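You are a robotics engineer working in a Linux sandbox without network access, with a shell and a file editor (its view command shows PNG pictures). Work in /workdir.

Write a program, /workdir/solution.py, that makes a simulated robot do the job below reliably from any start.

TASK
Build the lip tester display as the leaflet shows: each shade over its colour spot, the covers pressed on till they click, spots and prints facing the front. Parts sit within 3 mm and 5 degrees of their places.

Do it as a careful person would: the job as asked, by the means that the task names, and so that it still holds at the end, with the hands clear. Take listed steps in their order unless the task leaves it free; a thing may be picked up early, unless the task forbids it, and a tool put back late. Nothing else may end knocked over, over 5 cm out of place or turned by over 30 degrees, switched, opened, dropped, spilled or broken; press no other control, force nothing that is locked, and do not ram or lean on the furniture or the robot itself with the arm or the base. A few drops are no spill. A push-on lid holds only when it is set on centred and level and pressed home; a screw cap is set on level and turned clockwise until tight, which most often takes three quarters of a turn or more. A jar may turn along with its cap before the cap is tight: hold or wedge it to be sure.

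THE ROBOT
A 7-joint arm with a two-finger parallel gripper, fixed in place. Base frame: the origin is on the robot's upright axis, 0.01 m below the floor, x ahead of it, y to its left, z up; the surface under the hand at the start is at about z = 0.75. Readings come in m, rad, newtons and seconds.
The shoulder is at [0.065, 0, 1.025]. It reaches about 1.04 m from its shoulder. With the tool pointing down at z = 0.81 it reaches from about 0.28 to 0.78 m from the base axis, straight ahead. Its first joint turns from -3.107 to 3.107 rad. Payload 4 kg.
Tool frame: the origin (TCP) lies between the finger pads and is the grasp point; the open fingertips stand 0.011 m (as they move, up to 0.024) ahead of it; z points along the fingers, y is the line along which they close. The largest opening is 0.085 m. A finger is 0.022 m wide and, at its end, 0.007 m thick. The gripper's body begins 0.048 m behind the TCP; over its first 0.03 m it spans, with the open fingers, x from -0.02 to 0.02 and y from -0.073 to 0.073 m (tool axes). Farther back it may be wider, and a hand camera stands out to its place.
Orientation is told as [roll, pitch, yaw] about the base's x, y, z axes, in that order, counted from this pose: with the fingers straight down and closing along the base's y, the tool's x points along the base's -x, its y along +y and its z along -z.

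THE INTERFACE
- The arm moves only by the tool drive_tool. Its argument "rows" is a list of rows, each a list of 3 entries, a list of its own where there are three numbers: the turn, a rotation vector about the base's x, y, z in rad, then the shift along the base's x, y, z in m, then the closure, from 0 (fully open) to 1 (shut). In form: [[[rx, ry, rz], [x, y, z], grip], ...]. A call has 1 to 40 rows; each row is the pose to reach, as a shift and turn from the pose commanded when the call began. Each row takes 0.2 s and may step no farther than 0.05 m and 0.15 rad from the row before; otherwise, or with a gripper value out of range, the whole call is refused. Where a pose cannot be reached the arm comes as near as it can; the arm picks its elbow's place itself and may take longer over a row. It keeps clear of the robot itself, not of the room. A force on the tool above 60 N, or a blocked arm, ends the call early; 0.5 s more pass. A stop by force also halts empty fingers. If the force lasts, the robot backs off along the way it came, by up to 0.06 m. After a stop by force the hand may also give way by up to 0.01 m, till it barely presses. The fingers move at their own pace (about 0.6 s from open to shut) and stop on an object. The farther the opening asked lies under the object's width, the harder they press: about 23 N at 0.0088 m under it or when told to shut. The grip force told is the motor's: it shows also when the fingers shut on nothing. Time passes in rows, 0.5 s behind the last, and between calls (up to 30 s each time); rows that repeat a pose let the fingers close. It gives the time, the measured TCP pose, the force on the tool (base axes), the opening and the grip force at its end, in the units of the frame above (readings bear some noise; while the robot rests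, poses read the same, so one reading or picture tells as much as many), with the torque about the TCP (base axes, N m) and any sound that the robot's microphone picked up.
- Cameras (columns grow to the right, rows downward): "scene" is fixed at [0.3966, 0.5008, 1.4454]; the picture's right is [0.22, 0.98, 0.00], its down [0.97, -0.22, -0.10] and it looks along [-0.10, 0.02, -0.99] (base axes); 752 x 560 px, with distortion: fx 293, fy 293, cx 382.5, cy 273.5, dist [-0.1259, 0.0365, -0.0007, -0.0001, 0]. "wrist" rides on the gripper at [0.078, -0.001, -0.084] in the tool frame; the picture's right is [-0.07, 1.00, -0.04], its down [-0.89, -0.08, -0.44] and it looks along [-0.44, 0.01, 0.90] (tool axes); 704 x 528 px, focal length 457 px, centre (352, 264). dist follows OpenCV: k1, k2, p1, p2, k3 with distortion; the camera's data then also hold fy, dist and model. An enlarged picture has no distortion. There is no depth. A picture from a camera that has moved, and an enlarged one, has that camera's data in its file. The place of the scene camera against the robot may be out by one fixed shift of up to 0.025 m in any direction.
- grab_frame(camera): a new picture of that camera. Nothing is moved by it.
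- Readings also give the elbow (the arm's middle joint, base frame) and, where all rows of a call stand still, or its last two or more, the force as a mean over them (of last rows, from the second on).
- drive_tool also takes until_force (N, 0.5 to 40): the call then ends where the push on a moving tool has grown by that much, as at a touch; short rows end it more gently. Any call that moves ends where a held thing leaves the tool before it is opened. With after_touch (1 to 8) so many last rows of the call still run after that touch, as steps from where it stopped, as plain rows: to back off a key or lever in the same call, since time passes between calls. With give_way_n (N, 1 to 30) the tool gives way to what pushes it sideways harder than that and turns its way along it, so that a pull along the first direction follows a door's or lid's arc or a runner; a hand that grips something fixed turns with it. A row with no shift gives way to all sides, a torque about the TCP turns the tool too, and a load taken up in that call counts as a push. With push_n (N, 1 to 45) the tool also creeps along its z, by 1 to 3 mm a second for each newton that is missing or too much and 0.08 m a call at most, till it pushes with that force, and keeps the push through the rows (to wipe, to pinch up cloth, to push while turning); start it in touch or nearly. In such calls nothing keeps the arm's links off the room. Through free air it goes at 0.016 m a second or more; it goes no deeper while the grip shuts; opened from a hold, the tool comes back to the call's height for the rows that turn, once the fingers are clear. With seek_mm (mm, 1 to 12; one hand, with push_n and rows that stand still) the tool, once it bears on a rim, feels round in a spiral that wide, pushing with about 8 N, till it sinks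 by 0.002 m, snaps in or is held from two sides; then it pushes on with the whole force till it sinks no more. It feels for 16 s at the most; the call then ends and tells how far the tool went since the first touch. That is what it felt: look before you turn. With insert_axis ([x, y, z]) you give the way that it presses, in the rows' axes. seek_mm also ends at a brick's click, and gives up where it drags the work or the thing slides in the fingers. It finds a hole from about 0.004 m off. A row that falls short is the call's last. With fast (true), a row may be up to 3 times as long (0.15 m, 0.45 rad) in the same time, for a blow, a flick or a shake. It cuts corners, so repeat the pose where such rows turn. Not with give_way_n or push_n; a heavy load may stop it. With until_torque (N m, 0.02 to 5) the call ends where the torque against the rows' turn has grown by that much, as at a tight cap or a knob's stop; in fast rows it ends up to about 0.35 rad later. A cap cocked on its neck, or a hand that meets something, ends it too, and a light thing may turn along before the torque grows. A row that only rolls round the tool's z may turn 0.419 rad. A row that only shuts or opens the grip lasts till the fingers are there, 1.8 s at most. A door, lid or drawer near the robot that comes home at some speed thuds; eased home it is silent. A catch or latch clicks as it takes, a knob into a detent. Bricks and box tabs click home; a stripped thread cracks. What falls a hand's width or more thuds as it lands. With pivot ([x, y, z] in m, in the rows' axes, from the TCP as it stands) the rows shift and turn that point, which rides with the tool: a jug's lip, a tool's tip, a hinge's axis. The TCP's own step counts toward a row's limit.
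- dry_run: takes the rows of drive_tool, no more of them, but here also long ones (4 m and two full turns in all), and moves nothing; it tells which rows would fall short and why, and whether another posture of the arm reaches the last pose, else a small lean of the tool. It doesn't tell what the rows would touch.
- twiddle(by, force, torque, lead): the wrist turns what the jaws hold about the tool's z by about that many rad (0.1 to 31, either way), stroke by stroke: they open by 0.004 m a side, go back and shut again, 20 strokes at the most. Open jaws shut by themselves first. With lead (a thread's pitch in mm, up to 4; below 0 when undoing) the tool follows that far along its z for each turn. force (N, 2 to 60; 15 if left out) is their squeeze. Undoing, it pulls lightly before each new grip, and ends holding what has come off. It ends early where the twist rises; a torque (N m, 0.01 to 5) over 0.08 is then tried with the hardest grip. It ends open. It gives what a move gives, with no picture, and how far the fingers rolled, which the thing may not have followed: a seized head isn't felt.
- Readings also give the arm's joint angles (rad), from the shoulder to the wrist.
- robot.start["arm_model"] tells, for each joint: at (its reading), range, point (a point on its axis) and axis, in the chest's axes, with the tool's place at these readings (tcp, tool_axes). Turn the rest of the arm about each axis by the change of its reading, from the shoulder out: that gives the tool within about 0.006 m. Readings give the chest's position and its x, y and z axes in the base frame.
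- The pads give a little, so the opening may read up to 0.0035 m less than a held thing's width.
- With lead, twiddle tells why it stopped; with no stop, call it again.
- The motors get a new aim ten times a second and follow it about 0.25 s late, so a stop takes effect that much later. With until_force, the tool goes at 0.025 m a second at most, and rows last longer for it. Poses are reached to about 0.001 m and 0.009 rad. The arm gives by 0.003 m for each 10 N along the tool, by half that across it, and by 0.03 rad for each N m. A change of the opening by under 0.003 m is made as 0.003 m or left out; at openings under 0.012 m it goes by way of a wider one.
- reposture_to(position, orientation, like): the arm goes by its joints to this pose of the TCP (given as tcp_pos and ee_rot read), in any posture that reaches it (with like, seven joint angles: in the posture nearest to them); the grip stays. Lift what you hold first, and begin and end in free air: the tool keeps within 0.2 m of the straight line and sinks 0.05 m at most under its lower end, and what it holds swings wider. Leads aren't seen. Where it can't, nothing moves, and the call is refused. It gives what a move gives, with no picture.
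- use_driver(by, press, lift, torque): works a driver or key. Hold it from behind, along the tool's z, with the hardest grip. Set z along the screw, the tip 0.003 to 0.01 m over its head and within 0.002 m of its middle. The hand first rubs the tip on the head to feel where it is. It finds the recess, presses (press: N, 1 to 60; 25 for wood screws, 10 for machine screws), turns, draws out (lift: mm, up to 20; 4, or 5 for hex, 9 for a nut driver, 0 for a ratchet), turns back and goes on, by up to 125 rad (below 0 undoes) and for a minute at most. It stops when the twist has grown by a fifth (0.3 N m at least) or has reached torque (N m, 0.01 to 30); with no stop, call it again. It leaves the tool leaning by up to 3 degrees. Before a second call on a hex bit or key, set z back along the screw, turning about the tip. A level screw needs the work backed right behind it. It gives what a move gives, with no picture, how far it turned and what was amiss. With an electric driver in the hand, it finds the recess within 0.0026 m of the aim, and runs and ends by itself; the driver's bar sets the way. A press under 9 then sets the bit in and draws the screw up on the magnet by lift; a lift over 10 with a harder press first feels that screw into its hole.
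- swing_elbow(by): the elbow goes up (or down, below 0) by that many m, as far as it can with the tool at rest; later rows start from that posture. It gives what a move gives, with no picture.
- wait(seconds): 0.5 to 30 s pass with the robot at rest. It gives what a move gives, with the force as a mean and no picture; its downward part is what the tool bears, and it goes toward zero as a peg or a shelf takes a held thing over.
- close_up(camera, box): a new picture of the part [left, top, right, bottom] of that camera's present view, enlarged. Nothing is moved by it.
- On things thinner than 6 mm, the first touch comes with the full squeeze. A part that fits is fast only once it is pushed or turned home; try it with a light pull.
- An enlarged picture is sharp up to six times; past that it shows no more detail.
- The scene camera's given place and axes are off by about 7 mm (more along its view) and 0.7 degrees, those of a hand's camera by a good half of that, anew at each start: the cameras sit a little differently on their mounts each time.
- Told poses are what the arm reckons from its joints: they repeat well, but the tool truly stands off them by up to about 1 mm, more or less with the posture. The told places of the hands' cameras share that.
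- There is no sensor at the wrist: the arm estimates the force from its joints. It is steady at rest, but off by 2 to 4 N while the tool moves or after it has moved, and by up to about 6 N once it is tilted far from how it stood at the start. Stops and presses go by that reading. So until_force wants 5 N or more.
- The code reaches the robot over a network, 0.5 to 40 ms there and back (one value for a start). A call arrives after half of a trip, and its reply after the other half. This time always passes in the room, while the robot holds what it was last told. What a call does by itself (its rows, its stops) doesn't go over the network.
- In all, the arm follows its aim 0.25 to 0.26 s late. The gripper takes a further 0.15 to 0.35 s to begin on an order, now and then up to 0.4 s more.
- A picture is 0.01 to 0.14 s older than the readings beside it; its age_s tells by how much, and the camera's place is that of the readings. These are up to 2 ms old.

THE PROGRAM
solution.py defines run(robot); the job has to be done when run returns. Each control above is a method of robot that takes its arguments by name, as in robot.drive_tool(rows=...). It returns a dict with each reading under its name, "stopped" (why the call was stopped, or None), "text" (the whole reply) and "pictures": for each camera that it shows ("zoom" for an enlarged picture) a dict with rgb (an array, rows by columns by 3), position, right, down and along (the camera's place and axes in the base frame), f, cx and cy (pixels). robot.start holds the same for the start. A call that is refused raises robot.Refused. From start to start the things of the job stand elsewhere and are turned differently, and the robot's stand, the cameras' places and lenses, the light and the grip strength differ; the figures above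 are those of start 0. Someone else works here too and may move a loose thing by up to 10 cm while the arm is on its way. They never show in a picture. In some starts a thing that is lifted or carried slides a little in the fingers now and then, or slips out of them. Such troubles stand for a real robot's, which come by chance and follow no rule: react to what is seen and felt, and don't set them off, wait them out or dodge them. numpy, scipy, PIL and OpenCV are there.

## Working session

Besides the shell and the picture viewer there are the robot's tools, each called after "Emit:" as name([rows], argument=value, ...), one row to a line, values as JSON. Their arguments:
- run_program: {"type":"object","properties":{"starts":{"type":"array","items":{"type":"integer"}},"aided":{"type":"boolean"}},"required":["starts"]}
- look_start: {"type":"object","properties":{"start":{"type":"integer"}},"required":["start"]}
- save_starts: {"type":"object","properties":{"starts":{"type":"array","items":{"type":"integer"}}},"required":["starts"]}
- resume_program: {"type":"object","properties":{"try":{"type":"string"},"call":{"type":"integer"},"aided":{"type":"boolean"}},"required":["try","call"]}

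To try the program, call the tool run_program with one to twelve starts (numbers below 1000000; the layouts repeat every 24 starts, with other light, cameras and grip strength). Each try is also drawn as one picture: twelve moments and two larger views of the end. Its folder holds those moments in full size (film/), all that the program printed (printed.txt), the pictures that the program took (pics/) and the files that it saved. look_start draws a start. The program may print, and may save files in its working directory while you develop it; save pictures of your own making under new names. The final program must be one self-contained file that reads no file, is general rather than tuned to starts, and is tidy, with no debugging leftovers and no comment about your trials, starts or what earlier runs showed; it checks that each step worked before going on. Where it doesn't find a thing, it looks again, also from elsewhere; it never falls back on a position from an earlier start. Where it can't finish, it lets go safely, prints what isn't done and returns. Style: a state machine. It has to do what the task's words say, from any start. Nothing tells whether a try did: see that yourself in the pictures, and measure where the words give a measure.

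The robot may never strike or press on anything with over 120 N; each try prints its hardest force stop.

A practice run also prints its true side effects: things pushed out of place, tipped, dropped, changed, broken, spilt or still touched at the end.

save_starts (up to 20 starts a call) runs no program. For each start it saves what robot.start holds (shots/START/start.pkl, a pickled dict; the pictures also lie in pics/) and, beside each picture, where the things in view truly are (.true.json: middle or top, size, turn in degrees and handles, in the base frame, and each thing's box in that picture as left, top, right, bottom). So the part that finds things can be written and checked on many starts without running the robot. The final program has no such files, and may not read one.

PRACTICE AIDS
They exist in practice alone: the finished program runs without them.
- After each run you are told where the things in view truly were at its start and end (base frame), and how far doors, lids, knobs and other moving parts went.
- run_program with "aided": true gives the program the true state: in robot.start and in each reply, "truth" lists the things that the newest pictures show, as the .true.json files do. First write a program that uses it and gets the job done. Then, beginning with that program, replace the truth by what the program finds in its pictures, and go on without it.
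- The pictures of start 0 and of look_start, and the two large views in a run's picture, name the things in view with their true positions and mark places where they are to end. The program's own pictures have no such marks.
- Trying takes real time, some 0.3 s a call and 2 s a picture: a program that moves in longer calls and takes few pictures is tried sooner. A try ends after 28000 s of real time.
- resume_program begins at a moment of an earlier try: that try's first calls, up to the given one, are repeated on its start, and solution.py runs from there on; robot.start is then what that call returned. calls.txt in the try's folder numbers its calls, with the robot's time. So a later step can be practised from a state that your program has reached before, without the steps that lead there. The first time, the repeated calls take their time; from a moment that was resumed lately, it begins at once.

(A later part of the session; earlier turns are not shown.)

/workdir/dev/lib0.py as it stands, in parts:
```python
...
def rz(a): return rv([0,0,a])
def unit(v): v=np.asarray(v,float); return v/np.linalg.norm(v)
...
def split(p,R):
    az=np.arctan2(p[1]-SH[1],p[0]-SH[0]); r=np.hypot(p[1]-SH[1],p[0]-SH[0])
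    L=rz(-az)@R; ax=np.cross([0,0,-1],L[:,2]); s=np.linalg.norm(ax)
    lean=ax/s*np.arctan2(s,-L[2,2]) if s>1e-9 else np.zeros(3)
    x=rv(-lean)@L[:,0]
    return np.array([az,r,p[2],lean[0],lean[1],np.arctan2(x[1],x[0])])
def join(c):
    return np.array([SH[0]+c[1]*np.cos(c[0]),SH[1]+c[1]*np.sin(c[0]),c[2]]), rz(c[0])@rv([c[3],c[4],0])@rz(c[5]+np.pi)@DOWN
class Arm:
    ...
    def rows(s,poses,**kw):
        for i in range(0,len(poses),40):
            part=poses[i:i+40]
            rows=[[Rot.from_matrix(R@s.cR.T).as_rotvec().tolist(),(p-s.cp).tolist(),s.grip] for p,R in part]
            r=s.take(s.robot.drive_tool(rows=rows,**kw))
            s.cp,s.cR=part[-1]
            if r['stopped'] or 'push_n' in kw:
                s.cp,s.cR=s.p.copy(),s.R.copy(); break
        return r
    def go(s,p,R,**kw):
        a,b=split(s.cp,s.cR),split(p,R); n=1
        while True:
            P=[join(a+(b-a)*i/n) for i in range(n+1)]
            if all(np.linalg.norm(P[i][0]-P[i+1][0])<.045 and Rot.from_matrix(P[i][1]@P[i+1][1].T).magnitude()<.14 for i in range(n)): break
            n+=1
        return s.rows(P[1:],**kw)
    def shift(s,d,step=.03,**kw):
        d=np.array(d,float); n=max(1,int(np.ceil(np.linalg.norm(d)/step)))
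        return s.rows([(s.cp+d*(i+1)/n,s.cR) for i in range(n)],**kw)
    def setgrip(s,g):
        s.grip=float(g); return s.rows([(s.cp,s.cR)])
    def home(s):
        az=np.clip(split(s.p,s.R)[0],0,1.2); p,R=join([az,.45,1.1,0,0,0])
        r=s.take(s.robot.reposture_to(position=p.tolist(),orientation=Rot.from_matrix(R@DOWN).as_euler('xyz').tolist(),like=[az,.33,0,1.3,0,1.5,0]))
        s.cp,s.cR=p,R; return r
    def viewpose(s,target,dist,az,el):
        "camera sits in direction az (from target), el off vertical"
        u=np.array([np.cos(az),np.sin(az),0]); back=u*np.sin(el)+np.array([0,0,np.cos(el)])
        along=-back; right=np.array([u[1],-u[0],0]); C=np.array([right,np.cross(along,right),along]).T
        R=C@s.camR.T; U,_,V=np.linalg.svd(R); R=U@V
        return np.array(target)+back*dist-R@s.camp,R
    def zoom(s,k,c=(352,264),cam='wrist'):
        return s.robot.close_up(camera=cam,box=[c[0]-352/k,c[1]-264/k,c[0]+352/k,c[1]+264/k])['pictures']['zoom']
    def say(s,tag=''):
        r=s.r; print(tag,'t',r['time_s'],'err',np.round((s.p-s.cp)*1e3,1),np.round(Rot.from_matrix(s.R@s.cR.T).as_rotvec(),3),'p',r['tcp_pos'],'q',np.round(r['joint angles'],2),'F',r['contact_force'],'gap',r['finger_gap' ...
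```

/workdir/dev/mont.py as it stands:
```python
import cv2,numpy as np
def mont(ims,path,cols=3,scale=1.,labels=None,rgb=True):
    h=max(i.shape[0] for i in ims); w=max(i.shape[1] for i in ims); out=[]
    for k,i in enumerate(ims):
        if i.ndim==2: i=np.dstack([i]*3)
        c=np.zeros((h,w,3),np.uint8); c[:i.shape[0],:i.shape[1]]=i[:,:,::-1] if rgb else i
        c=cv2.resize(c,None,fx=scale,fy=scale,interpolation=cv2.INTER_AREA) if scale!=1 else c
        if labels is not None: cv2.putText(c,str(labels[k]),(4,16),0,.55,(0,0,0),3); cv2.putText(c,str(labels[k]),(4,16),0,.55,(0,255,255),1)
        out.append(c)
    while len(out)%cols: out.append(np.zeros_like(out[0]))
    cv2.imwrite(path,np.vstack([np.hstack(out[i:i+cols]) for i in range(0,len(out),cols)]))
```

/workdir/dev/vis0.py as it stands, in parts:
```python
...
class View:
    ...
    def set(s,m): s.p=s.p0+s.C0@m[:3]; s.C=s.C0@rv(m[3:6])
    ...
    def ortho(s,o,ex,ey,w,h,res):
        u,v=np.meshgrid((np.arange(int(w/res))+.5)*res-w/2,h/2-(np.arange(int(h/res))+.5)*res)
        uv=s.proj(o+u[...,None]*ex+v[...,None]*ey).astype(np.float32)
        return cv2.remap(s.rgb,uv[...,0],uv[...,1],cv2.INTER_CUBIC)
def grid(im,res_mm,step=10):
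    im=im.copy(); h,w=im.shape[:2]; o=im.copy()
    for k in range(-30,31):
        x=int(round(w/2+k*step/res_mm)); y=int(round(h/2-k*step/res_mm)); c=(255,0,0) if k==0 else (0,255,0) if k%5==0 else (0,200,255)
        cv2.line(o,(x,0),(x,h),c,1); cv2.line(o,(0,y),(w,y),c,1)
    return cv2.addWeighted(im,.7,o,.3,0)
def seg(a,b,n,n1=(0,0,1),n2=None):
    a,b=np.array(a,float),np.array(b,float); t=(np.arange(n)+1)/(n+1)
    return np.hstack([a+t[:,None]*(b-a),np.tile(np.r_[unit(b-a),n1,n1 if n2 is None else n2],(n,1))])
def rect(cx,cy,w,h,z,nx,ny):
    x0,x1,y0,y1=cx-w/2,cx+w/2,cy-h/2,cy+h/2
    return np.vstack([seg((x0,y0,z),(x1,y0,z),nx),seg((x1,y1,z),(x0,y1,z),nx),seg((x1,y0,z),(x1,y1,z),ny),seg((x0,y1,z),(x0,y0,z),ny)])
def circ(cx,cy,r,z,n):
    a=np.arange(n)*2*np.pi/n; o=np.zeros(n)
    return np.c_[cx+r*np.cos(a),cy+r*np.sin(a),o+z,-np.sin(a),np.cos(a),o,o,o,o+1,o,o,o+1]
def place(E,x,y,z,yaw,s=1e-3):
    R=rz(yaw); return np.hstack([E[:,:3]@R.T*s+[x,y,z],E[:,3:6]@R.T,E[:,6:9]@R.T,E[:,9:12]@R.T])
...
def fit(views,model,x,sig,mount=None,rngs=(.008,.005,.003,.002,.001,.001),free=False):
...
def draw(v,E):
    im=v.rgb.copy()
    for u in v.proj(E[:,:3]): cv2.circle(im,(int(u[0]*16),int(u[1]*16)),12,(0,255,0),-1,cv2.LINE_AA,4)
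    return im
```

View /workdir/pics/a.png

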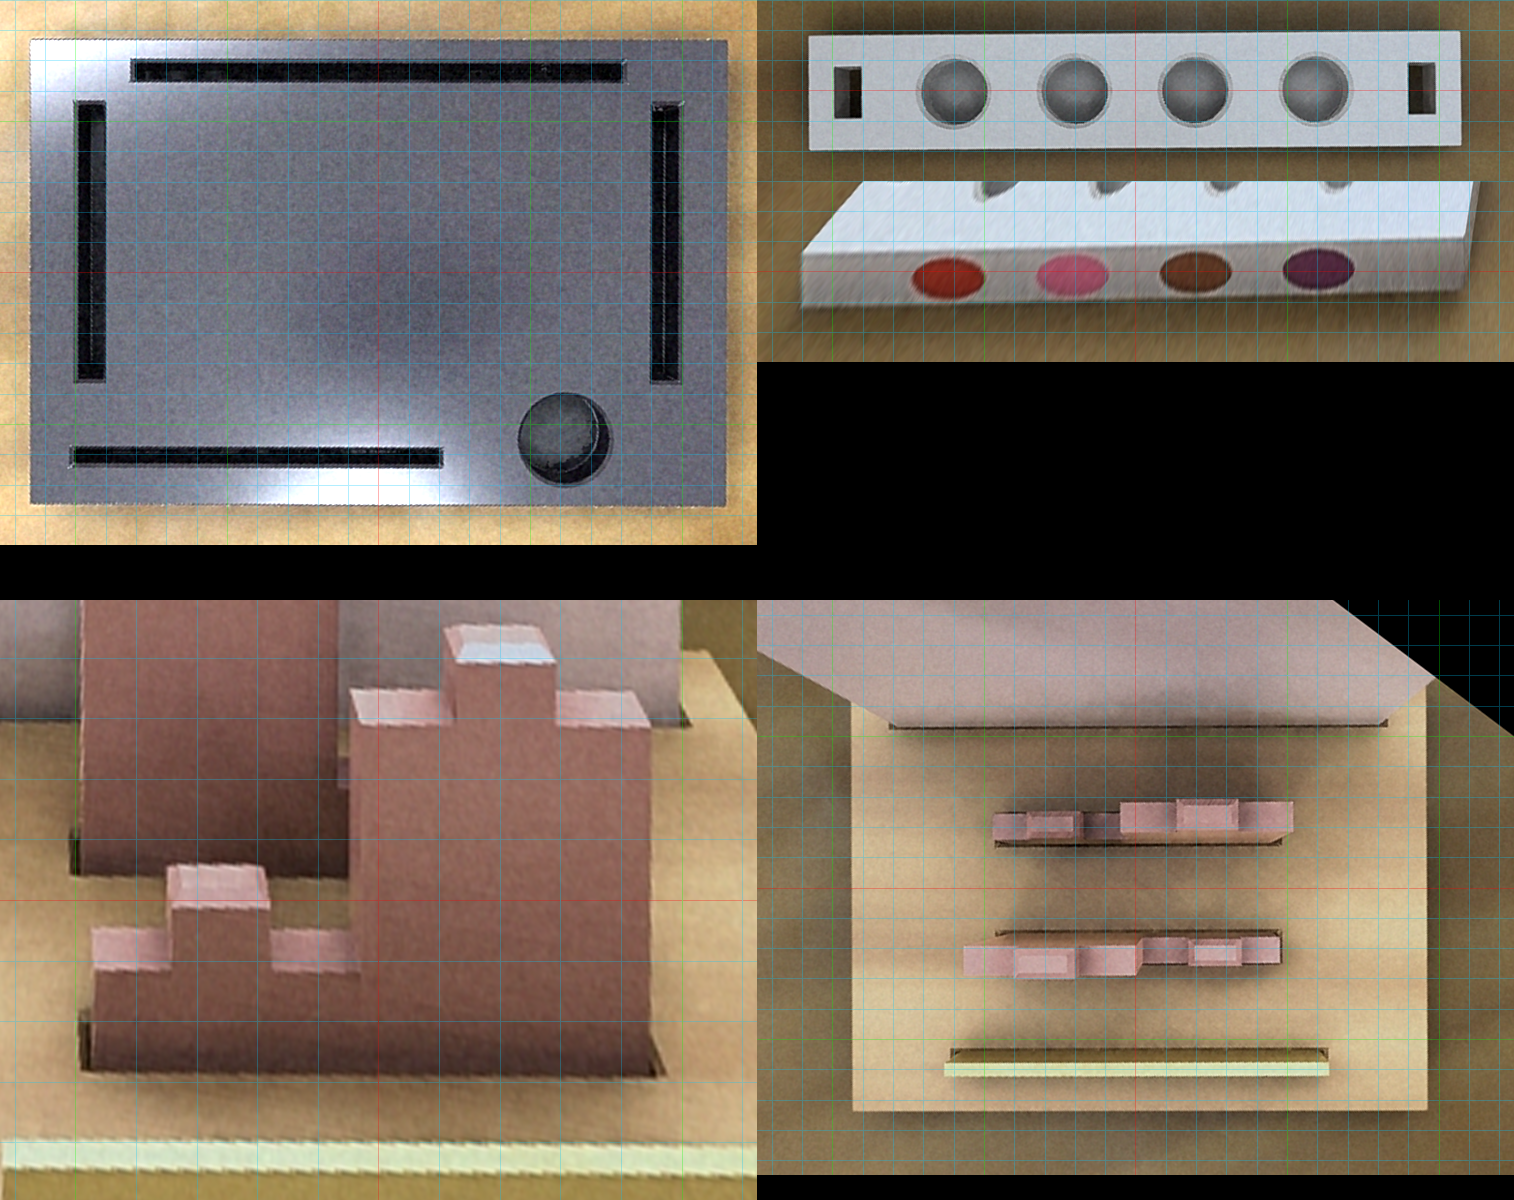

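```bash
cd /workdir && cat > dev/t2.py <<'E'
import pickle,numpy as np,cv2
def ray(i,u,v):
    p=pickle.load(open(f'/workdir/shots/{i}/start.pkl','rb'))['pictures']['scene']
    K=np.array([[p['f'],0,p['cx']],[0,p.get('fy',p['f']),p['cy']],[0,0,1]])
    q=cv2.undistortPoints(np.array([[[u,v]]],float),K,np.array(p.get('dist',np.zeros(5))))[0,0]
    d=q[0]*p['right']+q[1]*p['down']+p['along']; return p['position'],d/np.linalg.norm(d)
def tri(L):
    A=0;b=0
    for l in L:
        o,d=ray(*l); M=np.eye(3)-np.outer(d,d); A=A+M;b=b+M@o
    x=np.linalg.solve(A,b); return x,[round(np.linalg.norm(np.cross(x-ray(*l)[0],ray(*l)[1])),3) for l in L]
print(tri([(2,577,467),(0,229,166),(4,448,186),(5,376,150),(6,495,383)]))
print(tri([(7,70,130),(9,203,143),(6,733,22)]))
for i in range(24):
    p=pickle.load(open(f'/workdir/shots/{i}/start.pkl','rb'))['pictures']; print(p['scene'].get('model'),p['scene']['rgb'].shape,p['wrist']['rgb'].shape,end=';')
E
python3 dev/t2.py
python3 - <<'E'
import re
s=open('/workdir/dev/lib0.py').read()
s=s.replace("""            if r['stopped'] or 'push_n' in kw:
""","""            extra=[l for l in r['text'].split('\\n') if l.split(':')[0] not in ('time_s','tcp_pos','ee_rot','contact_force','torque','finger_gap','gripper_force','joint angles','elbow','chest position','chest axes',"joints allow a turn about the tool's z of")]
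            if extra: print('   >>',extra,[k for k in r if k not in ('time_s','tcp_pos','ee_rot','contact_force','torque','finger_gap','gripper_force','joint angles','elbow','chest position','chest axes',"joints allow a turn about the tool's z of",'text','truth','pictures','stopped')])
            if r['stopped'] or 'push_n' in kw or np.linalg.norm(s.p-s.cp)>.012:
""")
open('/workdir/dev/lib0.py','w').write(s)
E
cat > solution.py <<'E'
import sys; sys.path.insert(0,'/workdir/dev')
from lib0 import *
def run(robot):
    a=Arm(robot); T={t['name']:t['centre'] for t in robot.start['truth']}
    a.home()
    g=np.mean([t['centre'] for t in robot.start['truth'] if 'sealed' in t['name']],0)
    out=[]
    def shot(n,c,d,daz,el,w):
        az0=np.arctan2(c[1],c[0]-.06); p,R=a.viewpose(c,d,az0+daz,el); W=p-.31*R[:,2]
        if not .3<np.linalg.norm(W-SH)<.725 or abs(split(p,R)[5])>2.8: print('skip',n,daz,el); return
        a.go(p,R); a.say(f'{len(out)} {n} {daz} {el} {d:.2f}')
        z=a.zoom(np.clip(528/a.w['f']*d/w,1,6)); z['tag']=n; z['p']=a.p; z['R']=a.R; out.append(z)
    c=np.array(T['display base'])
    for d,daz,el in [(.55,0,.2),(.5,1.5,.2),(.24,1.5,.1),(.24,0,.1),(.24,-1.5,.1),(.5,-1.5,.3)]: shot('base',c,d,daz,el,.35)
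    c=g+[-.05,-.02,-.02]
    for d,daz,el in [(.3,-1.5,.1),(.33,-2.5,.9),(.3,-1.5,.6),(.3,0,.05),(.3,1.5,.1),(.3,1.5,.6),(.33,2.5,.9)]: shot('tray',c,d,daz,el,.2)
    c=np.array(T['wand cup'])+[-.015,.023,0]
    for d,daz,el in [(.3,1.5,.6),(.25,1.5,.1),(.3,0,.3),(.3,0,.7),(.3,-1.5,.9),(.3,-.7,.8)]: shot('lipcup',c,d,daz,el,.11)
    pickle.dump(out,open('views.pkl','wb'))
    a.go(*join([.3,.5,1.05,0,0,0]))
    print(robot.dry_run(rows=[[[0,0,0],[.1,0,0],0]]))
    print(robot.dry_run(rows=[[[0,0,0],[.1,0,0],0],[[0,0,0],[.3,0,0],0],[[0,0,0],[.5,0,0],0]]))
    a.go(*join([.0,.8,1.05,0,0,0])); a.say('far')
    a.shift([0,0,0]); a.say('still')
    a.go(*join([.3,.5,1.05,0,0,0]))
    for gr in [.2,.4,.6,.7,.8,.9,1,.5]:
        a.setgrip(gr); a.say(f'grip {gr}'); robot.grab_frame(camera='wrist')
    for tw in [0,1.57,-1.57]:
        a.go(*join([-.3,.4,1.05,0,0,tw])); 
        sc=robot.start['pictures']['scene']; q=a.p+[0,0,.1]-sc['position']; u=sc['cx']+sc['f']*(q@sc['right'])/(q@sc['along']); v=sc['cy']+sc['f']*(q@sc['down'])/(q@sc['along'])
        z=robot.close_up(camera='scene',box=[max(0,u-130),v-100,min(752,u+130),v+100])['pictures']['zoom']; z['p']=a.p; z['R']=a.R; out.append(z)
    pickle.dump(out,open('views.pkl','wb'))
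E
```

```text
(array([-0.04060279,  0.18860356,  0.77326929]), [np.float64(0.016), np.float64(0.017), np.float64(0.016), np.float64(0.005), np.float64(0.015)])
(array([-0.05143228,  0.1350139 ,  1.40627537]), [np.float64(0.017), np.float64(0.008), np.float64(0.012)])
radial (560, 752, 3) (528, 704, 3);radial (560, 752, 3) (528, 704, 3);radial (560, 752, 3) (528, 704, 3);radial (560, 752, 3) (528, 704, 3);radial (560, 752, 3) (528, 704, 3);radial (560, 752, 3) (528, 704, 3);radial (560, 752, 3) (528, 704, 3);radial (560, 752, 3) (528, 704, 3);radial (560, 752, 3) (528, 704, 3);radial (560, 752, 3) (528, 704, 3);radial (560, 752, 3) (528, 704, 3);radial (560, 752, 3) (528, 704, 3);radial (560, 752, 3) (528, 704, 3);radial (560, 752, 3) (528, 704, 3);radial (560, 752, 3) (528, 704, 3);radial (560, 752, 3) (528, 704, 3);radial (560, 752, 3) (528, 704, 3);radial (560, 752, 3) (528, 704, 3);radial (560, 752, 3) (528, 704, 3);radial (560, 752, 3) (528, 704, 3);radial (560, 752, 3) (528, 704, 3);radial (560, 752, 3) (528, 704, 3);radial (560, 752, 3) (528, 704, 3);radial (560, 752, 3) (528, 704, 3);
```

Emit:
run_program(starts=[18], aided=true)

```text
start 18: the program ran to its end; ended at 77 s after 67 calls; force stops 0; side effects: none; picture: runs/007_start18/film.png
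truly, at the start (base frame, m): display base middle [0.463, 0.315, 0.762], turned -73.0 degrees; stepped side panel middle [0.384, 0.571, 0.798], turned -166.0 degrees; stepped side panel middle [0.347, 0.562, 0.798], turned 14.0 degrees; lipstick bar middle [0.116, 0.459, 0.759], turned 126.0 degrees; gloss bar middle [0.242, 0.442, 0.759], turned -53.0 degrees; header card middle [0.42, 0.58, 0.853], turned 104.0 degrees; price strip middle [0.312, 0.553, 0.773], turned -76.0 degrees; matt lipstick middle [0.361, 0.194, 0.783], turned 43.0 degrees; matt lipstick middle [0.226, 0.334, 0.783], turned 46.0 degrees; matt lipstick middle [0.624, 0.33, 0.783], turned -54.0 degrees; matt lipstick middle [0.619, 0.417, 0.783], turned -172.0 degrees; sealed lip gloss middle [0.641, 0.187, 0.795], turned -126.0 degrees; sealed lip gloss middle [0.658, 0.148, 0.795], turned -149.0 degrees; sealed lip gloss middle [0.674, 0.11, 0.795], turned 80.0 degrees; sealed lip gloss middle [0.69, 0.072, 0.795], turned -155.0 degrees; wand cup middle [0.392, 0.148, 0.781], turned -135.0 degrees
truly, at the end (base frame, m): display base middle [0.463, 0.315, 0.762], turned -73.0 degrees; stepped side panel middle [0.384, 0.571, 0.798], turned -166.0 degrees; stepped side panel middle [0.347, 0.562, 0.798], turned 14.0 degrees; lipstick bar middle [0.116, 0.459, 0.759], turned 126.0 degrees; gloss bar middle [0.242, 0.442, 0.759], turned -53.0 degrees; header card middle [0.42, 0.58, 0.853], turned 104.0 degrees; price strip middle [0.312, 0.553, 0.773], turned -76.0 degrees; matt lipstick middle [0.361, 0.194, 0.783], turned 43.0 degrees; matt lipstick middle [0.226, 0.334, 0.783], turned 46.0 degrees; matt lipstick middle [0.624, 0.33, 0.783], turned -54.0 degrees; matt lipstick middle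 [0.619, 0.417, 0.783], turned -172.0 degrees; sealed lip gloss middle [0.641, 0.187, 0.795], turned -126.0 degrees; sealed lip gloss middle [0.658, 0.148, 0.795], turned -149.0 degrees; sealed lip gloss middle [0.674, 0.11, 0.795], turned 80.0 degrees; sealed lip gloss middle [0.69, 0.072, 0.795], turned -155.0 degrees; wand cup middle [0.392, 0.148, 0.781], turned -135.0 degrees
size': [0.028, 0.028, 0.062], 'yaw': -135.0, 'tilt': 0, 'foot_top_z': [0.75, 0.812]}], 'pictures': {}}
   >> ['out of reach, approached as far as the arm can: row 5 (row 5: joint 4 at its end (1 is at the shoulder); short by 0.015 m and 0.017 rad)'] ['out of reach, approached as far as the arm can']
far t 55.1 err [0. 0. 0.] [0. 0. 0.] p [0.7077, 0.0944, 1.0497] q [ 0.14  1.05 -0.04  0.12  0.04  1.97  0.  ] F [-0.2, 3.8, -0.2] gap 0.0851 0.0 None
   >> ['mean force: [-0.18, 3.57, 0.13]'] ['mean force']
still t 55.8 err [-0.1  0.3  0.1] [-0.002 -0.    -0.   ] p [0.7076, 0.0947, 1.0498] q [ 0.14  1.05 -0.04  0.12  0.04  1.97  0.  ] F [0.0, 3.7, 0.1] gap 0.0851 0.1 None
   >> ['mean force: [-2.39, 1.88, 1.19]'] ['mean force']
grip 0.2 t 59.1 err [-0.5  0.7  0.2] [-0.003  0.001 -0.001] p [0.5372, 0.1485, 1.0502] q [ 0.23  0.47 -0.11  1.23  0.05  1.44 -0.04] F [-2.4, 1.9, 1.3] gap 0.0683 0.1 None
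   >> ['mean force: [-2.41, 1.9, 1.16]'] ['mean force']
grip 0.4 t 60.3 err [-0.5  0.7  0.2] [-0.003  0.001 -0.001] p [0.5372, 0.1485, 1.0502] q [ 0.23  0.47 -0.11  1.23  0.05  1.44 -0.04] F [-2.4, 1.8, 1.1] gap 0.0513 0.0 None
   >> ['mean force: [-2.4, 1.88, 1.17]'] ['mean force']
grip 0.6 t 61.6 err [-0.5  0.7  0.2] [-0.003  0.001 -0.001] p [0.5372, 0.1485, 1.0502] q [ 0.23  0.47 -0.11  1.23  0.05  1.44 -0.04] F [-2.4, 1.9, 1.1] gap 0.034 0.1 None
   >> ['mean force: [-2.39, 1.87, 1.16]'] ['mean force']
grip 0.7 t 62.7 err [-0.4  0.7  0.2] [-0.003  0.001 -0.001] p [0.5373, 0.1485, 1.0502] q [ 0.23  0.47 -0.11  1.23  0.05  1.44 -0.04] F [-2.2, 1.5, 1.0] gap 0.0253 0.2 None
   >> ['mean force: [-2.38, 1.89, 1.17]'] ['mean force']
grip 0.8 t 63.7 err [-0.5  0.7  0.2] [-0.003  0.001 -0.001] p [0.5372, 0.1485, 1.0502] q [ 0.23  0.47 -0.11  1.23  0.05  1.44 -0.04] F [-2.5, 2.0, 1.3] gap 0.0173 0.0 None
   >> ['mean force: [-2.38, 1.9, 1.15]'] ['mean force']
grip 0.9 t 64.8 err [-0.5  0.7  0.2] [-0.003  0.001 -0.001] p [0.5372, 0.1485, 1.0502] q [ 0.23  0.47 -0.11  1.23  0.05  1.44 -0.04] F [-2.4, 1.8, 1.1] gap 0.0085 0.0 None
   >> ['mean force: [-2.38, 1.89, 1.17]'] ['mean force']
grip 1 t 66.0 err [-0.5  0.7  0.2] [-0.003  0.001 -0.001] p [0.5372, 0.1485, 1.0502] q [ 0.23  0.47 -0.11  1.23  0.05  1.44 -0.04] F [-2.3, 1.9, 1.2] gap 0.0 17.2 None
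   >> ['mean force: [-2.37, 1.87, 1.17]'] ['mean force']
grip 0.5 t 67.1 err [-0.4  0.7  0.2] [-0.003  0.001 -0.001] p [0.5373, 0.1485, 1.0502] q [ 0.23  0.47 -0.11  1.23  0.05  1.44 -0.04] F [-2.4, 2.1, 1.2] gap 0.0423 0.0 None
```

```bash
cd /workdir && head -26 runs/007_start18/printed.txt | sed "s/'truth'.*//" | cut -c1-600 | sed 's/ F \[.*//' ; python3 -c "
import sys,pickle; sys.path.insert(0,'dev')
from mont import *
V=pickle.load(open('runs/007_start18/views.pkl','rb'))
k=list(range(5,len(V)))
mont([V[i]['rgb'] for i in k],'pics/a.png',4,.52,k)"
```

```text
0 base 0 0.2 0.55 t 10.1 err [-0.5  1.3 -0.6] [-0.005  0.001  0.002] p [0.505, 0.3434, 1.201] q [ 0.6   0.49 -0.21  0.75  0.18  1.68 -0.05]
1 base 1.5 0.2 0.50 t 12.8 err [-0.2  0.4  0.2] [ 0.001 -0.001  0.004] p [0.4443, 0.3515, 1.1528] q [ 0.32  0.52 -0.58  0.93  0.06  1.65  1.37]
2 base 1.5 0.1 0.24 t 14.6 err [0.3 0.  0.1] [ 0.002 -0.001 -0.003] p [0.4812, 0.2971, 0.8961] q [ 0.06  0.71 -0.58  1.53  0.03  0.95  1.64]
3 base 0 0.1 0.24 t 17.4 err [-0.2  0.2  0.9] [ 0.006  0.004 -0.001] p [0.4462, 0.2961, 0.8969] q [ 0.77  0.4   0.11  1.97  0.04  0.44 -0.03]
4 base -1.5 0.1 0.24 t 20.2 err [ 0.2  0.7 -0. ] [ 0.004 -0.001 -0.003] p [0.443, 0.3309, 0.896] q [ 1.29  0.75  0.68  1.47 -0.12  1.12 -1.5 ]
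5 base -1.5 0.3 0.50 t 22.9 err [-0.5  0.7 -0.2] [-0.002  0.     0.001] p [0.5119, 0.2538, 1.1465] q [ 0.86  0.59  0.64  0.8  -0.2   1.84 -1.17]
6 tray -1.5 0.1 0.30 t 25.4 err [0.  1.  0.3] [-0.001  0.001  0.   ] p [0.6062, 0.1272, 0.969] q [ 0.76  0.81  0.78  1.11 -0.19  1.42 -1.41]
7 tray -2.5 0.9 0.33 t 28.7 err [-0.1  0.2 -0.8] [ 0.005  0.002 -0.001] p [0.512, 0.0019, 0.9414] q [ 0.26  0.42  0.76  1.92 -0.91  1.04 -1.29]
8 tray -1.5 0.6 0.30 t 30.8 err [ 0.1  0.7 -0. ] [-0.004  0.006  0.001] p [0.6312, 0.0351, 0.954] q [ 0.24  0.82  0.59  1.02 -0.53  1.55 -1.  ]
9 tray 0 0.05 0.30 t 33.8 err [ 0.4  0.7 -0.1] [-0.003  0.003  0.001] p [0.5891, 0.0997, 0.9674] q [ 0.49  0.38  0.37  1.75 -0.14  0.65  0.13]
10 tray 1.5 0.1 0.30 t 36.5 err [ 0.1 -0.3  0.3] [ 0.001 -0.003 -0.003] p [0.6229, 0.0908, 0.969] q [-0.11  0.67 -0.17  1.22 -0.25  1.24  1.77]
11 tray 1.5 0.6 0.30 t 37.8 err [ 1.2 -0.5  0.3] [-0.002 -0.002 -0.002] p [0.6123, 0.1851, 0.9543] q [0.44 0.71 0.04 1.13 0.16 1.29 1.27]
12 tray 2.5 0.9 0.33 t 40.0 err [ 0.1 -0.2  0.2] [ 0.    -0.002  0.   ] p [0.4833, 0.178, 0.9424] q [ 0.62  0.31 -0.04  1.98  0.66  0.68  1.59]
13 lipcup 1.5 0.6 0.30 t 41.7 err [0.3 0.3 0.2] [-0.006 -0.005 -0.   ] p [0.3503, 0.2428, 0.9602] q [ 0.76  0.27 -0.1   1.86  0.24  1.04  1.04]
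14 lipcup 1.5 0.1 0.25 t 43.2 err [ 0.2  0.1 -0.2] [ 0.004 -0.002  0.001] p [0.3914, 0.1513, 0.9248] q [-0.27  0.36 -0.52  1.98 -0.22  0.86  1.93]
15 lipcup 0 0.3 0.30 t 46.0 err [0.7 0.  0.3] [ 0.004  0.004 -0.004] p [0.3976, 0.1763, 0.9749] q [ 0.35  0.17 -0.2   1.93  0.12  0.92 -0.1 ]
16 lipcup 0 0.7 0.30 t 47.1 err [ 0.4  0.3 -0. ] [-0.003 -0.    -0.   ] p [0.4622, 0.2116, 0.9515] q [ 0.42  0.63 -0.18  1.33  0.14  1.46 -0.08]
17 lipcup -1.5 0.9 0.30 t 49.9 err [ 0.4 -0.3  0.2] [-0.003 -0.001 -0.006] p [0.4407, 0.0619, 0.9297] q [-0.02  0.53  0.11  1.65 -0.38  1.33 -0.68]
18 lipcup -0.7 0.8 0.30 t 51.6 err [ 0.8  0.1 -0.3] [-0.001  0.005 -0.001] p [0.4848, 0.1439, 0.941] q [ 0.23  0.68 -0.04  1.29 -0.09  1.53 -0.42]
{'stopped': None, 'text': 'every row is in reach', 'every row is in reach': '', 
{'stopped': None, 'text': 'would fall short: row 2, 3 (row 2: joint 4 at its end (1 is at the shoulder); short by 0.141 m and 0.0 rad; no clear posture reaches the last pose from here)', 'would fall short': 'row 2, 3 (row 2: joint 4 at its end (1 is at the shoulder); short by 0.141 m and 0.0 rad; no clear posture reaches the last pose from here)', 
   >> ['out of reach, approached as far as the arm can: row 5 (row 5: joint 4 at its end (1 is at the shoulder); short by 0.015 m and 0.017 rad)'] ['out of reach, approached as far as the arm can']
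far t 55.1 err [0. 0. 0.] [0. 0. 0.] p [0.7077, 0.0944, 1.0497] q [ 0.14  1.05 -0.04  0.12  0.04  1.97  0.  ]
   >> ['mean force: [-0.18, 3.57, 0.13]'] ['mean force']
still t 55.8 err [-0.1  0.3  0.1] [-0.002 -0.    -0.   ] p [0.7076, 0.0947, 1.0498] q [ 0.14  1.05 -0.04  0.12  0.04  1.97  0.  ]
   >> ['mean force: [-2.39, 1.88, 1.19]'] ['mean force']
```

View /workdir/pics/a.png

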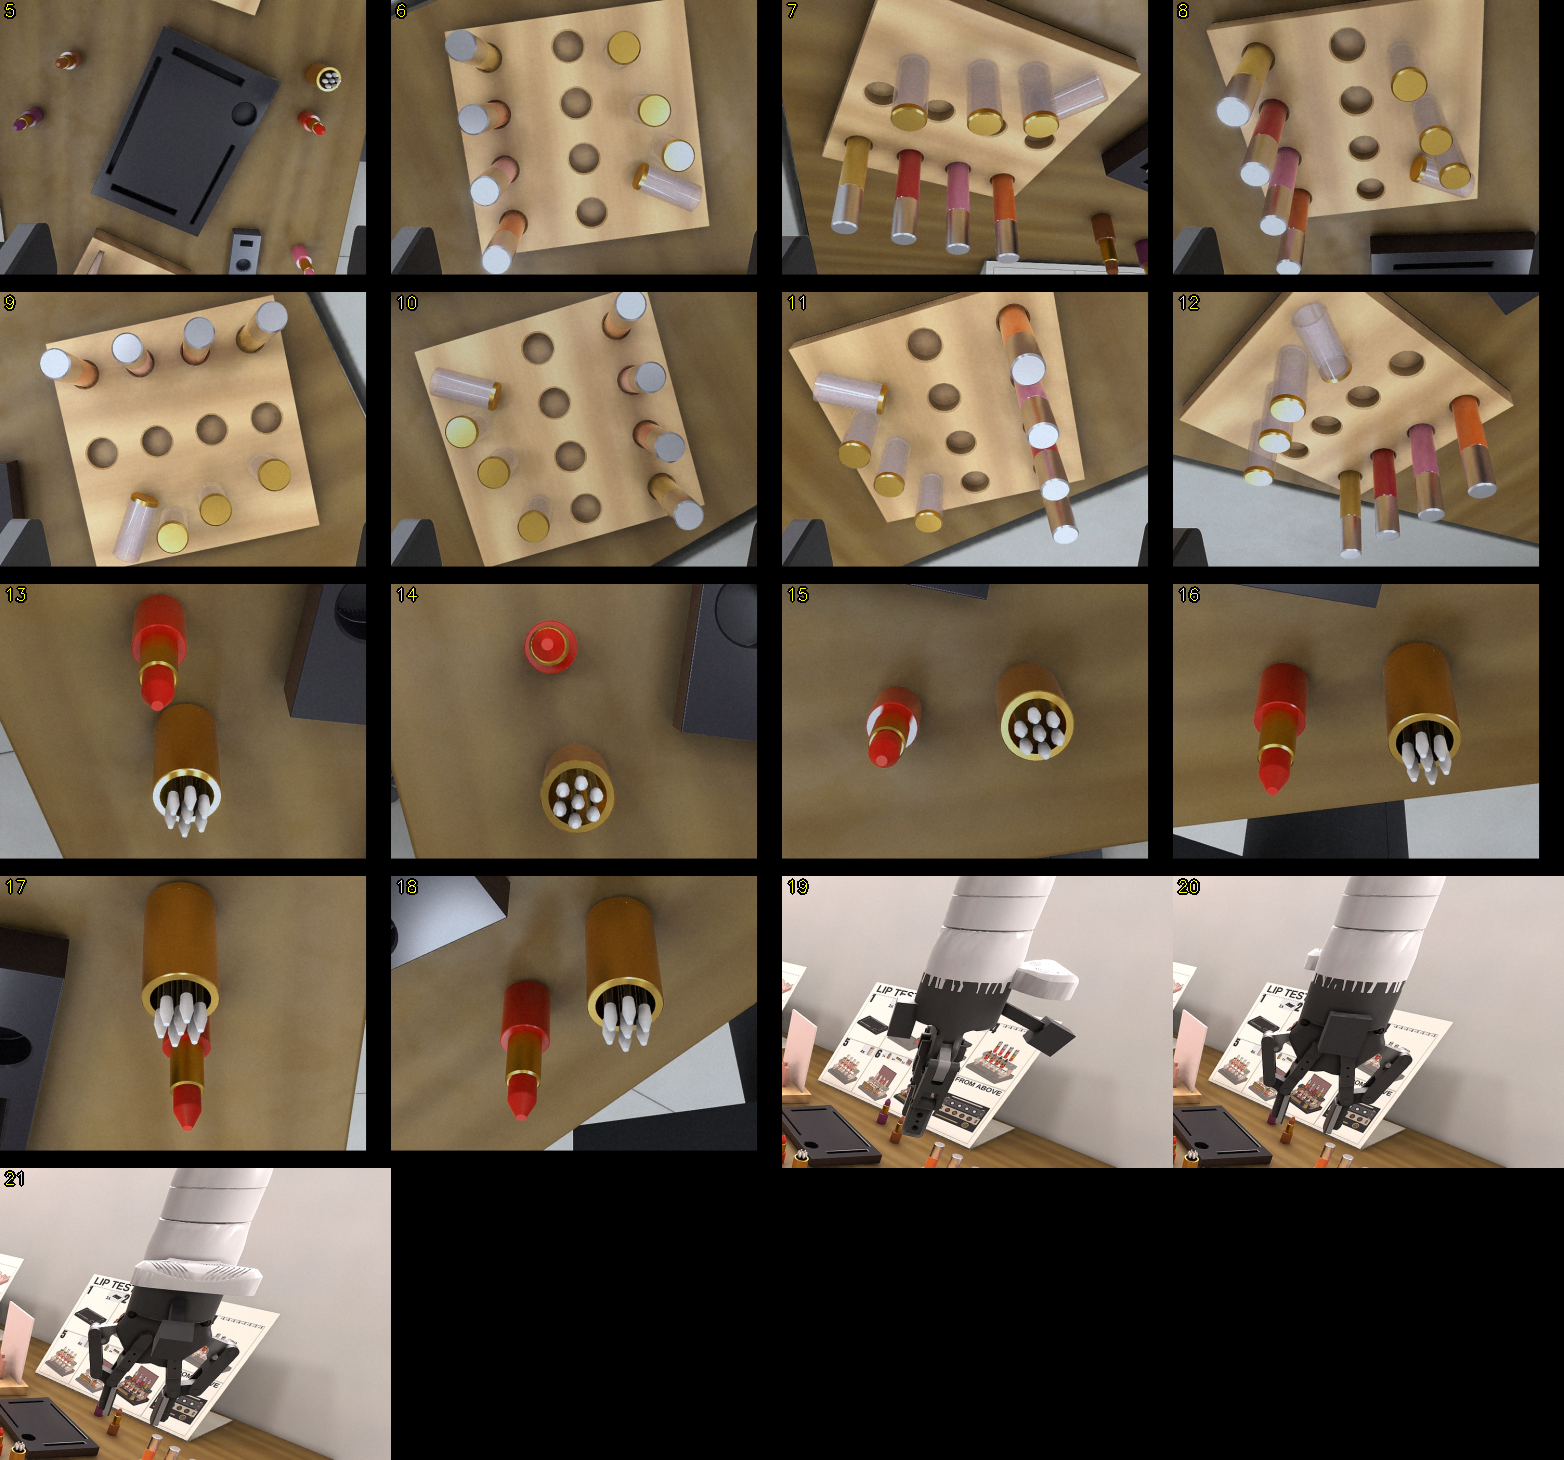

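```bash
cd /workdir/dev && cat > t1.py <<'E'
from vis0 import *
np.set_printoptions(precision=4,suppress=True,linewidth=170)
V=[View(p) for p in pickle.load(open('/workdir/runs/006_start18/views.pkl','rb'))[:20]]
P=pickle.load(open('/workdir/runs/007_start18/views.pkl','rb')); W=[View(p) for p in P]
m=lambda x,v: place(rect(0,0,230*x[4],154*x[5],0,30,20),*x[:4])
for vs in (W[:6],V[:7]+W[:6]):
    x,mt,e=fit(vs,m,[.463,.315,.774,np.radians(-73),.987,.987],[.01,.01,.01,.03,.02,.02],np.zeros(6),free=True)
    print(x,mt,e)
for v in V[:7]+W[:6]:
    y,_,e=fit([v],m,x,[.01,.01,.01,.03,0,0],mt,rngs=(.002,.001)); print((y-x)[:4]*1e3,e)
s=x[4]; np.save('mt18.npy',mt); S=s*1e-3
fine=(.001,.001,.0007)
m=lambda x,v: place(np.vstack([rect(0,0,230,154,0,30,20),rect(x[4],x[5],x[6],x[7],0,3,14),rect(-x[4],x[5],x[6],x[7],0,3,14),rect(*x[8:12],0,20,3),rect(*x[12:16],0,20,3),circ(*x[16:19],0,24)]),*x[:4],S)
for v in W[2:5]: print('base',fit([v],m,np.r_[x[:4],95,10,10,93,0,67,164,8,-40,-61,123,7,61,-55,15.5],[.003]*4+[1]*15,mt,fine)[0][4:].round(1))
m=lambda x,v: place(np.vstack([rect(0,0,x[4],x[5],0,30,6),rect(x[6],0,x[7],x[8],0,3,5),rect(-x[6],0,x[7],x[8],0,3,5)]+[circ(k*x[9],0,x[10],0,20) for k in(-1.5,-.5,.5,1.5)]),*x[:4],S)
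print('wbar',fit(V[13:20],m,[.116,.459,.768,np.radians(126),216,38,95,9.5,17,40,12],[.003]*3+[.02]+[1]*7,mt)[::2])
m=lambda x,v: place(np.vstack([rect(0,0,x[4],x[5],0,30,20)]),*x[:4],S)
xr,_,e=fit(V[7:13],m,[.3655,.5665,.775,np.radians(-76),190,148],[.003]*3+[.02]+[3]*2,mt); print('rack',xr,e)
g=np.array([.666,.129]); m=lambda x,v: place(np.vstack([rect(0,0,x[4],x[5],0,30,20)]+[circ(k*x[6],x[7],x[8],0,20) for k in(-1.5,-.5,.5,1.5)]),*x[:4],S)
xt,_,e=fit(W[6:13],m,[.609,.105,.765,np.radians(-67),165,160,42,0,12],[.01]*3+[.02]+[10]*2+[1,5,1],mt); print('tray',xt,e)
for v in V+W[:19]: v.set(mt)
m=lambda x,v: place(circ(0,0,x[3],0,30),*x[:3],0,S)
xl=fit([W[13],W[14],W[15],W[16],W[18]],m,[.361,.194,.776,10.5],[.003,.003,.003,1],mt,(.002,.001,.001))[0]; print('lip',xl)
xc=fit(W[13:19],m,[.392,.148,.80,14],[.003,.003,.003,1],mt,(.002,.001,.001))[0]; print('cup',xc)
def side(v,c,w=.045,h=.11):
    d=unit(np.r_[c[:2]-v.p[:2],0]); return grid(v.ortho(np.array(c)+[0,0,.04*s],np.cross(d,[0,0,1])*s,np.array([0,0,s]),w,h,.0002),.2)
R=rz(xt[3]); a=grid(W[10].ortho(xt[:3],R[:,0]*s,R[:,1]*s,.22,.18,.00033),.33)
def hit(v,u,z): d=v.C@np.r_[(np.array(u)-v.c)/v.f,1]; return v.p+d*(z-v.p[2])/d[2]
xv=fit(W[6:13],m,np.r_[hit(W[6],[(624-391)/.52,47/.52],.812),10],[.003,.003,.003,1],mt,(.003,.002,.001,.001))[0]; print('cover',xv)
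xg=fit(W[6:13],m,[.674,.110,.836,9],[.003,.003,.003,1],mt,(.003,.002,.001,.001))[0]; print('gloss',xg,(xg[:3]-xt[:3])@R/S)
b=np.hstack([side(W[18],np.r_[xl[:2],.75],.035),side(W[17],np.r_[xc[:2],.75],.035),side(W[7],np.r_[xv[:2],xt[2]],.035),side(W[7],np.r_[xg[:2],.755],.035)])
c=grid(W[19].ortho(P[19]['p']+[0,0,.09],P[19]['R'][:,0],-P[19]['R'][:,2],.28,.23,.0004),.4)
d=grid(W[21].ortho(P[21]['p']+[0,0,.09],P[21]['R'][:,1],-P[21]['R'][:,2],.28,.23,.0004),.4)
mont([a,b,c,d],'/workdir/pics/a.png',2)
E
python3 t1.py
```

```text
[ 0.462   0.3144  0.776  -1.2692  0.9891  0.9863] [ 0.0008  0.002   0.0029  0.0018  0.0023 -0.0034] 0.2034494718129907
[ 0.4619  0.3145  0.7735 -1.2807  0.9883  0.9857] [0.0006 0.0019 0.0055 0.003  0.0025 0.0085] 0.24962826526352336
[-0.1117  0.2688 -0.3766 -0.0606] 0.15224795800110966
[ 0.1351  0.1441 -0.156   1.2607] 0.16938243975356737
[-0.723   0.3252 -0.0019  0.7404] 0.18832618673062895
[-0.0931 -0.0917 -0.4491 -0.3348] 0.15895630884309014
[0.0732 0.1295 0.0892 0.011 ] 0.15759475438949655
[-0.0775  0.1606  0.3973  2.0211] 0.18940007478126702
[ 0.1797 -0.9065  0.0958  0.977 ] 0.10721152823989276
[ 0.083   0.272  -0.2182 -1.4999] 0.12109782928079242
[-0.0732 -0.021   0.1817 -0.0708] 0.10921786614393977
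[-0.1462 -0.0118  0.2334  0.3048] 0.18295813035368896
[ 0.0081 -0.2256 -0.3187  0.1216] 0.23518718389470988
[ 0.3542 -0.1564  0.1738 -0.1409] 0.16598354449903185
[ 0.2788 -0.5748  1.1014 -2.4643] 0.11412109403544982
base [ 94.5  10.7   9.   92.2   0.2  66.9 164.2   7.5 -39.3 -61.3 122.2   6.9  61.3 -54.6  14.8]
base [ 94.5  10.8   8.9  92.    0.   66.8 164.    7.6 -40.3 -61.2 123.8   6.7  61.4 -54.4  14.9]
base [ 94.5  10.2   8.9  90.7   0.   66.9 163.9   7.5 -40.5 -61.3 123.8   6.8  61.4 -54.4  15.1]
wbar (array([  0.116 ,   0.4582,   0.7668,   2.2012, 216.3416,  38.1988,  95.1888,   9.1103,  17.2516,  40.008 ,  10.8957]), np.float64(0.7218139551433381))
rack [  0.363    0.5651   0.7754  -1.3287 190.1154 141.8872] 0.41928769490608175
tray [  0.608    0.105    0.7633  -1.1724 173.0961 171.8871  42.1016   2.4653  11.3134] 0.474347062295199
lip [ 0.3597  0.1942  0.7776 10.3306]
cup [ 0.391   0.1481  0.7989 13.6678]
cover [ 0.5991  0.0456  0.809  10.5661]
gloss [0.6734 0.1097 0.8345 8.974 ] [21.2033 62.7966 71.9928]
```

View /workdir/pics/a.png

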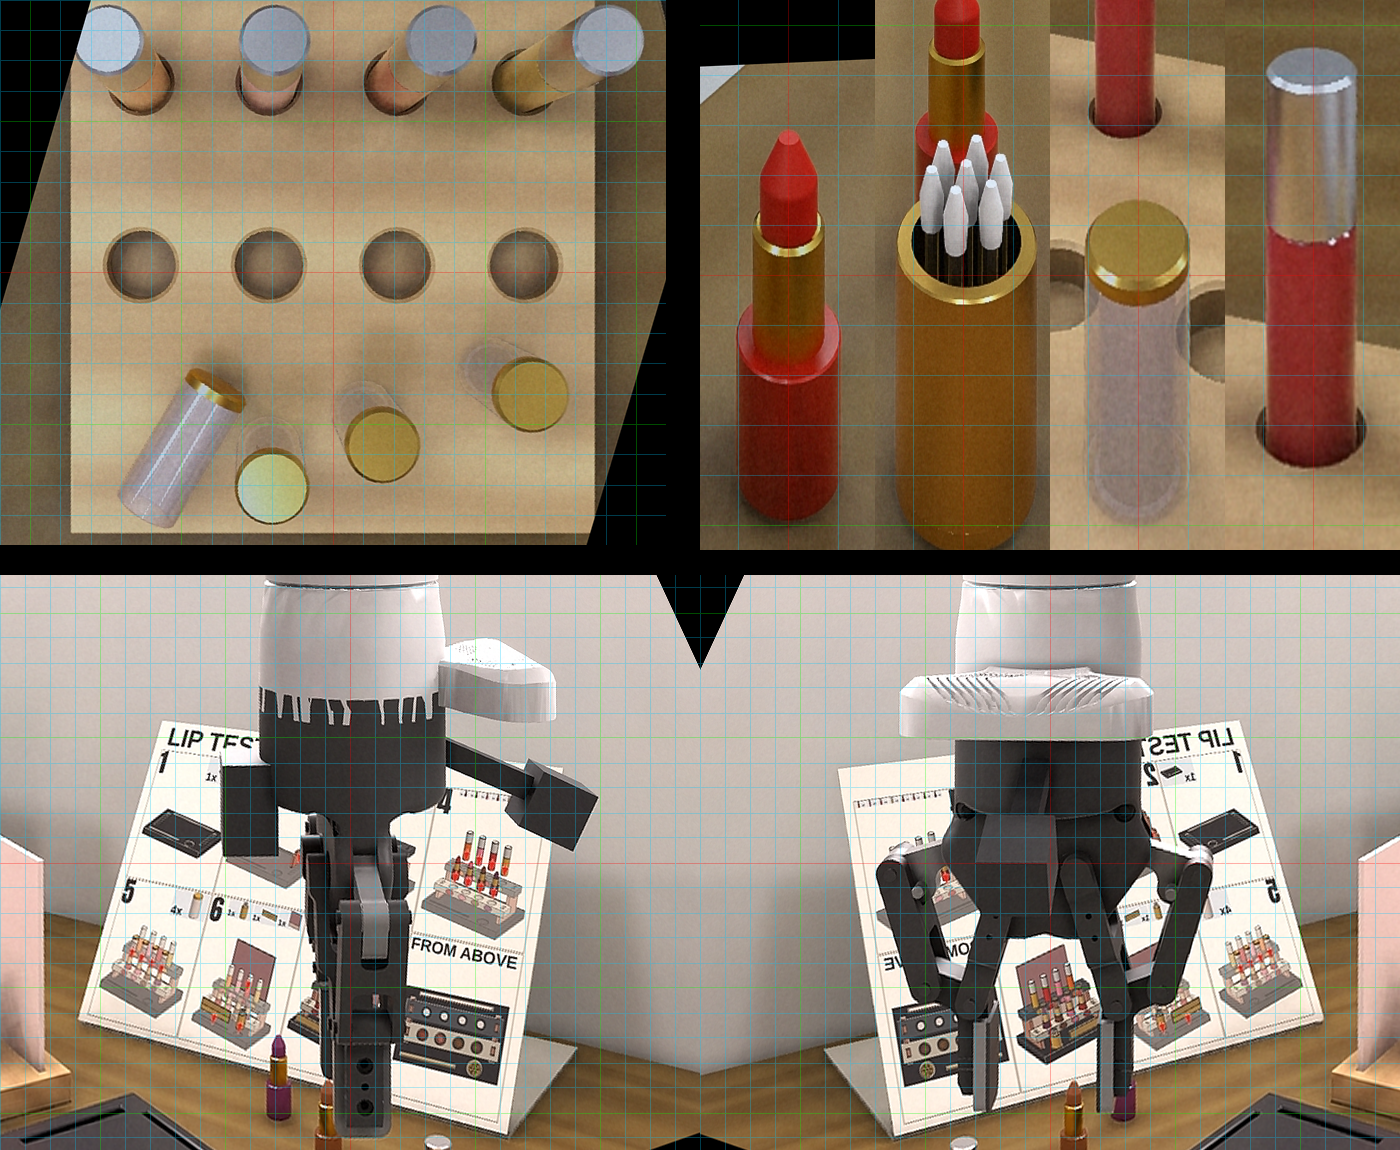

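```bash
cd /workdir/dev && cat > t3.py <<'E'
from vis0 import *
np.set_printoptions(precision=4,suppress=True,linewidth=170)
V=[View(p) for p in pickle.load(open('/workdir/runs/006_start18/views.pkl','rb'))[:20]]
mt=np.load('mt18.npy'); S=.9875e-3
def prism(poly,t,step=2.5):
    out=[]
    for a,b in zip(poly,poly[1:]):
        d=unit(np.subtract(b,a)); n=(0,-d[1],d[0])
        for sx in(-1,1): out.append(seg((sx*t,*a),(sx*t,*b),5,(sx,0,0),n))
    return np.vstack(out)
def m(x,v):
    h1,h2,ys,t1,t2,w,th,t=x[4:]
    return place(prism([(-45,22),(-45,h1),(t1-w,h1),(t1-w,h1+th),(t1+w,h1+th),(t1+w,h1),(ys,h1),(ys,h2),(t2-w,h2),(t2-w,h2+th),(t2+w,h2+th),(t2+w,h2),(45,h2),(45,22)],t),*x[:4],S)
ims=[]
for p in ([.347,.562,.7547,np.radians(14)],[.384,.571,.7547,np.radians(-166)]):
    x,_,e=fit(V[7:13],m,p+[38,76,-2,-24,22,8,10.5,4],[.003,.003,0,.02]+[1]*8,mt,(.002,.002,.001,.001)); print(x,e)
    ims+=[draw(V[i],m(x,0))[100:450,150:550] for i in (11,12)]
mont(ims,'/workdir/pics/a.png',4)
E
python3 t3.py; cd ..; cat > solution.py <<'E'
import sys; sys.path.insert(0,'/workdir/dev')
from lib0 import *
def tool(y,z):
    z=unit(z); y=unit(y); return np.array([np.cross(y,z),y,z]).T
def run(robot):
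    a=Arm(robot); T={t['name']:t for t in robot.start['truth']}
    a.home(); st=T['price strip']; c=np.array(st['centre']); R=rz(np.radians(st['yaw'])); ex,ey=R[:,0],R[:,1]
    t=.45; z=ey*np.sin(t)+[0,0,-np.cos(t)]; Rt=tool(ex,z)
    tip=c+ey*.022; tip[2]=st['foot_top_z'][1]-.008; p=tip-z*.015
    a.grip=.2; a.go(p+[0,0,.1]-ey*.03,Rt); a.go(p,Rt); a.say('down')
    def look():
        r=robot.grab_frame(camera='scene'); print([(t['name'],t['centre'],t['yaw'],t['tilt']) for t in r['truth'] if t['name'] in('price strip','header card','gloss bar')])
        robot.close_up(camera='scene',box=[180,230,440,460])
    look()
    a.shift(-ey*.035,.002,until_force=15); a.say('pull'); look()
    a.shift([0,0,.06])
E
```

```text
[  0.3471   0.5609   0.7547   0.2399  36.1417  75.9618  -2.778  -25.1245  21.4719   7.9124   9.8256   4.1388] 0.4560073759404857
[  0.3844   0.5703   0.7547  -2.8991  35.3072  76.1267  -2.1936 -24.5357  21.5465   8.1215  10.2493   4.0845] 0.378703843276773
```

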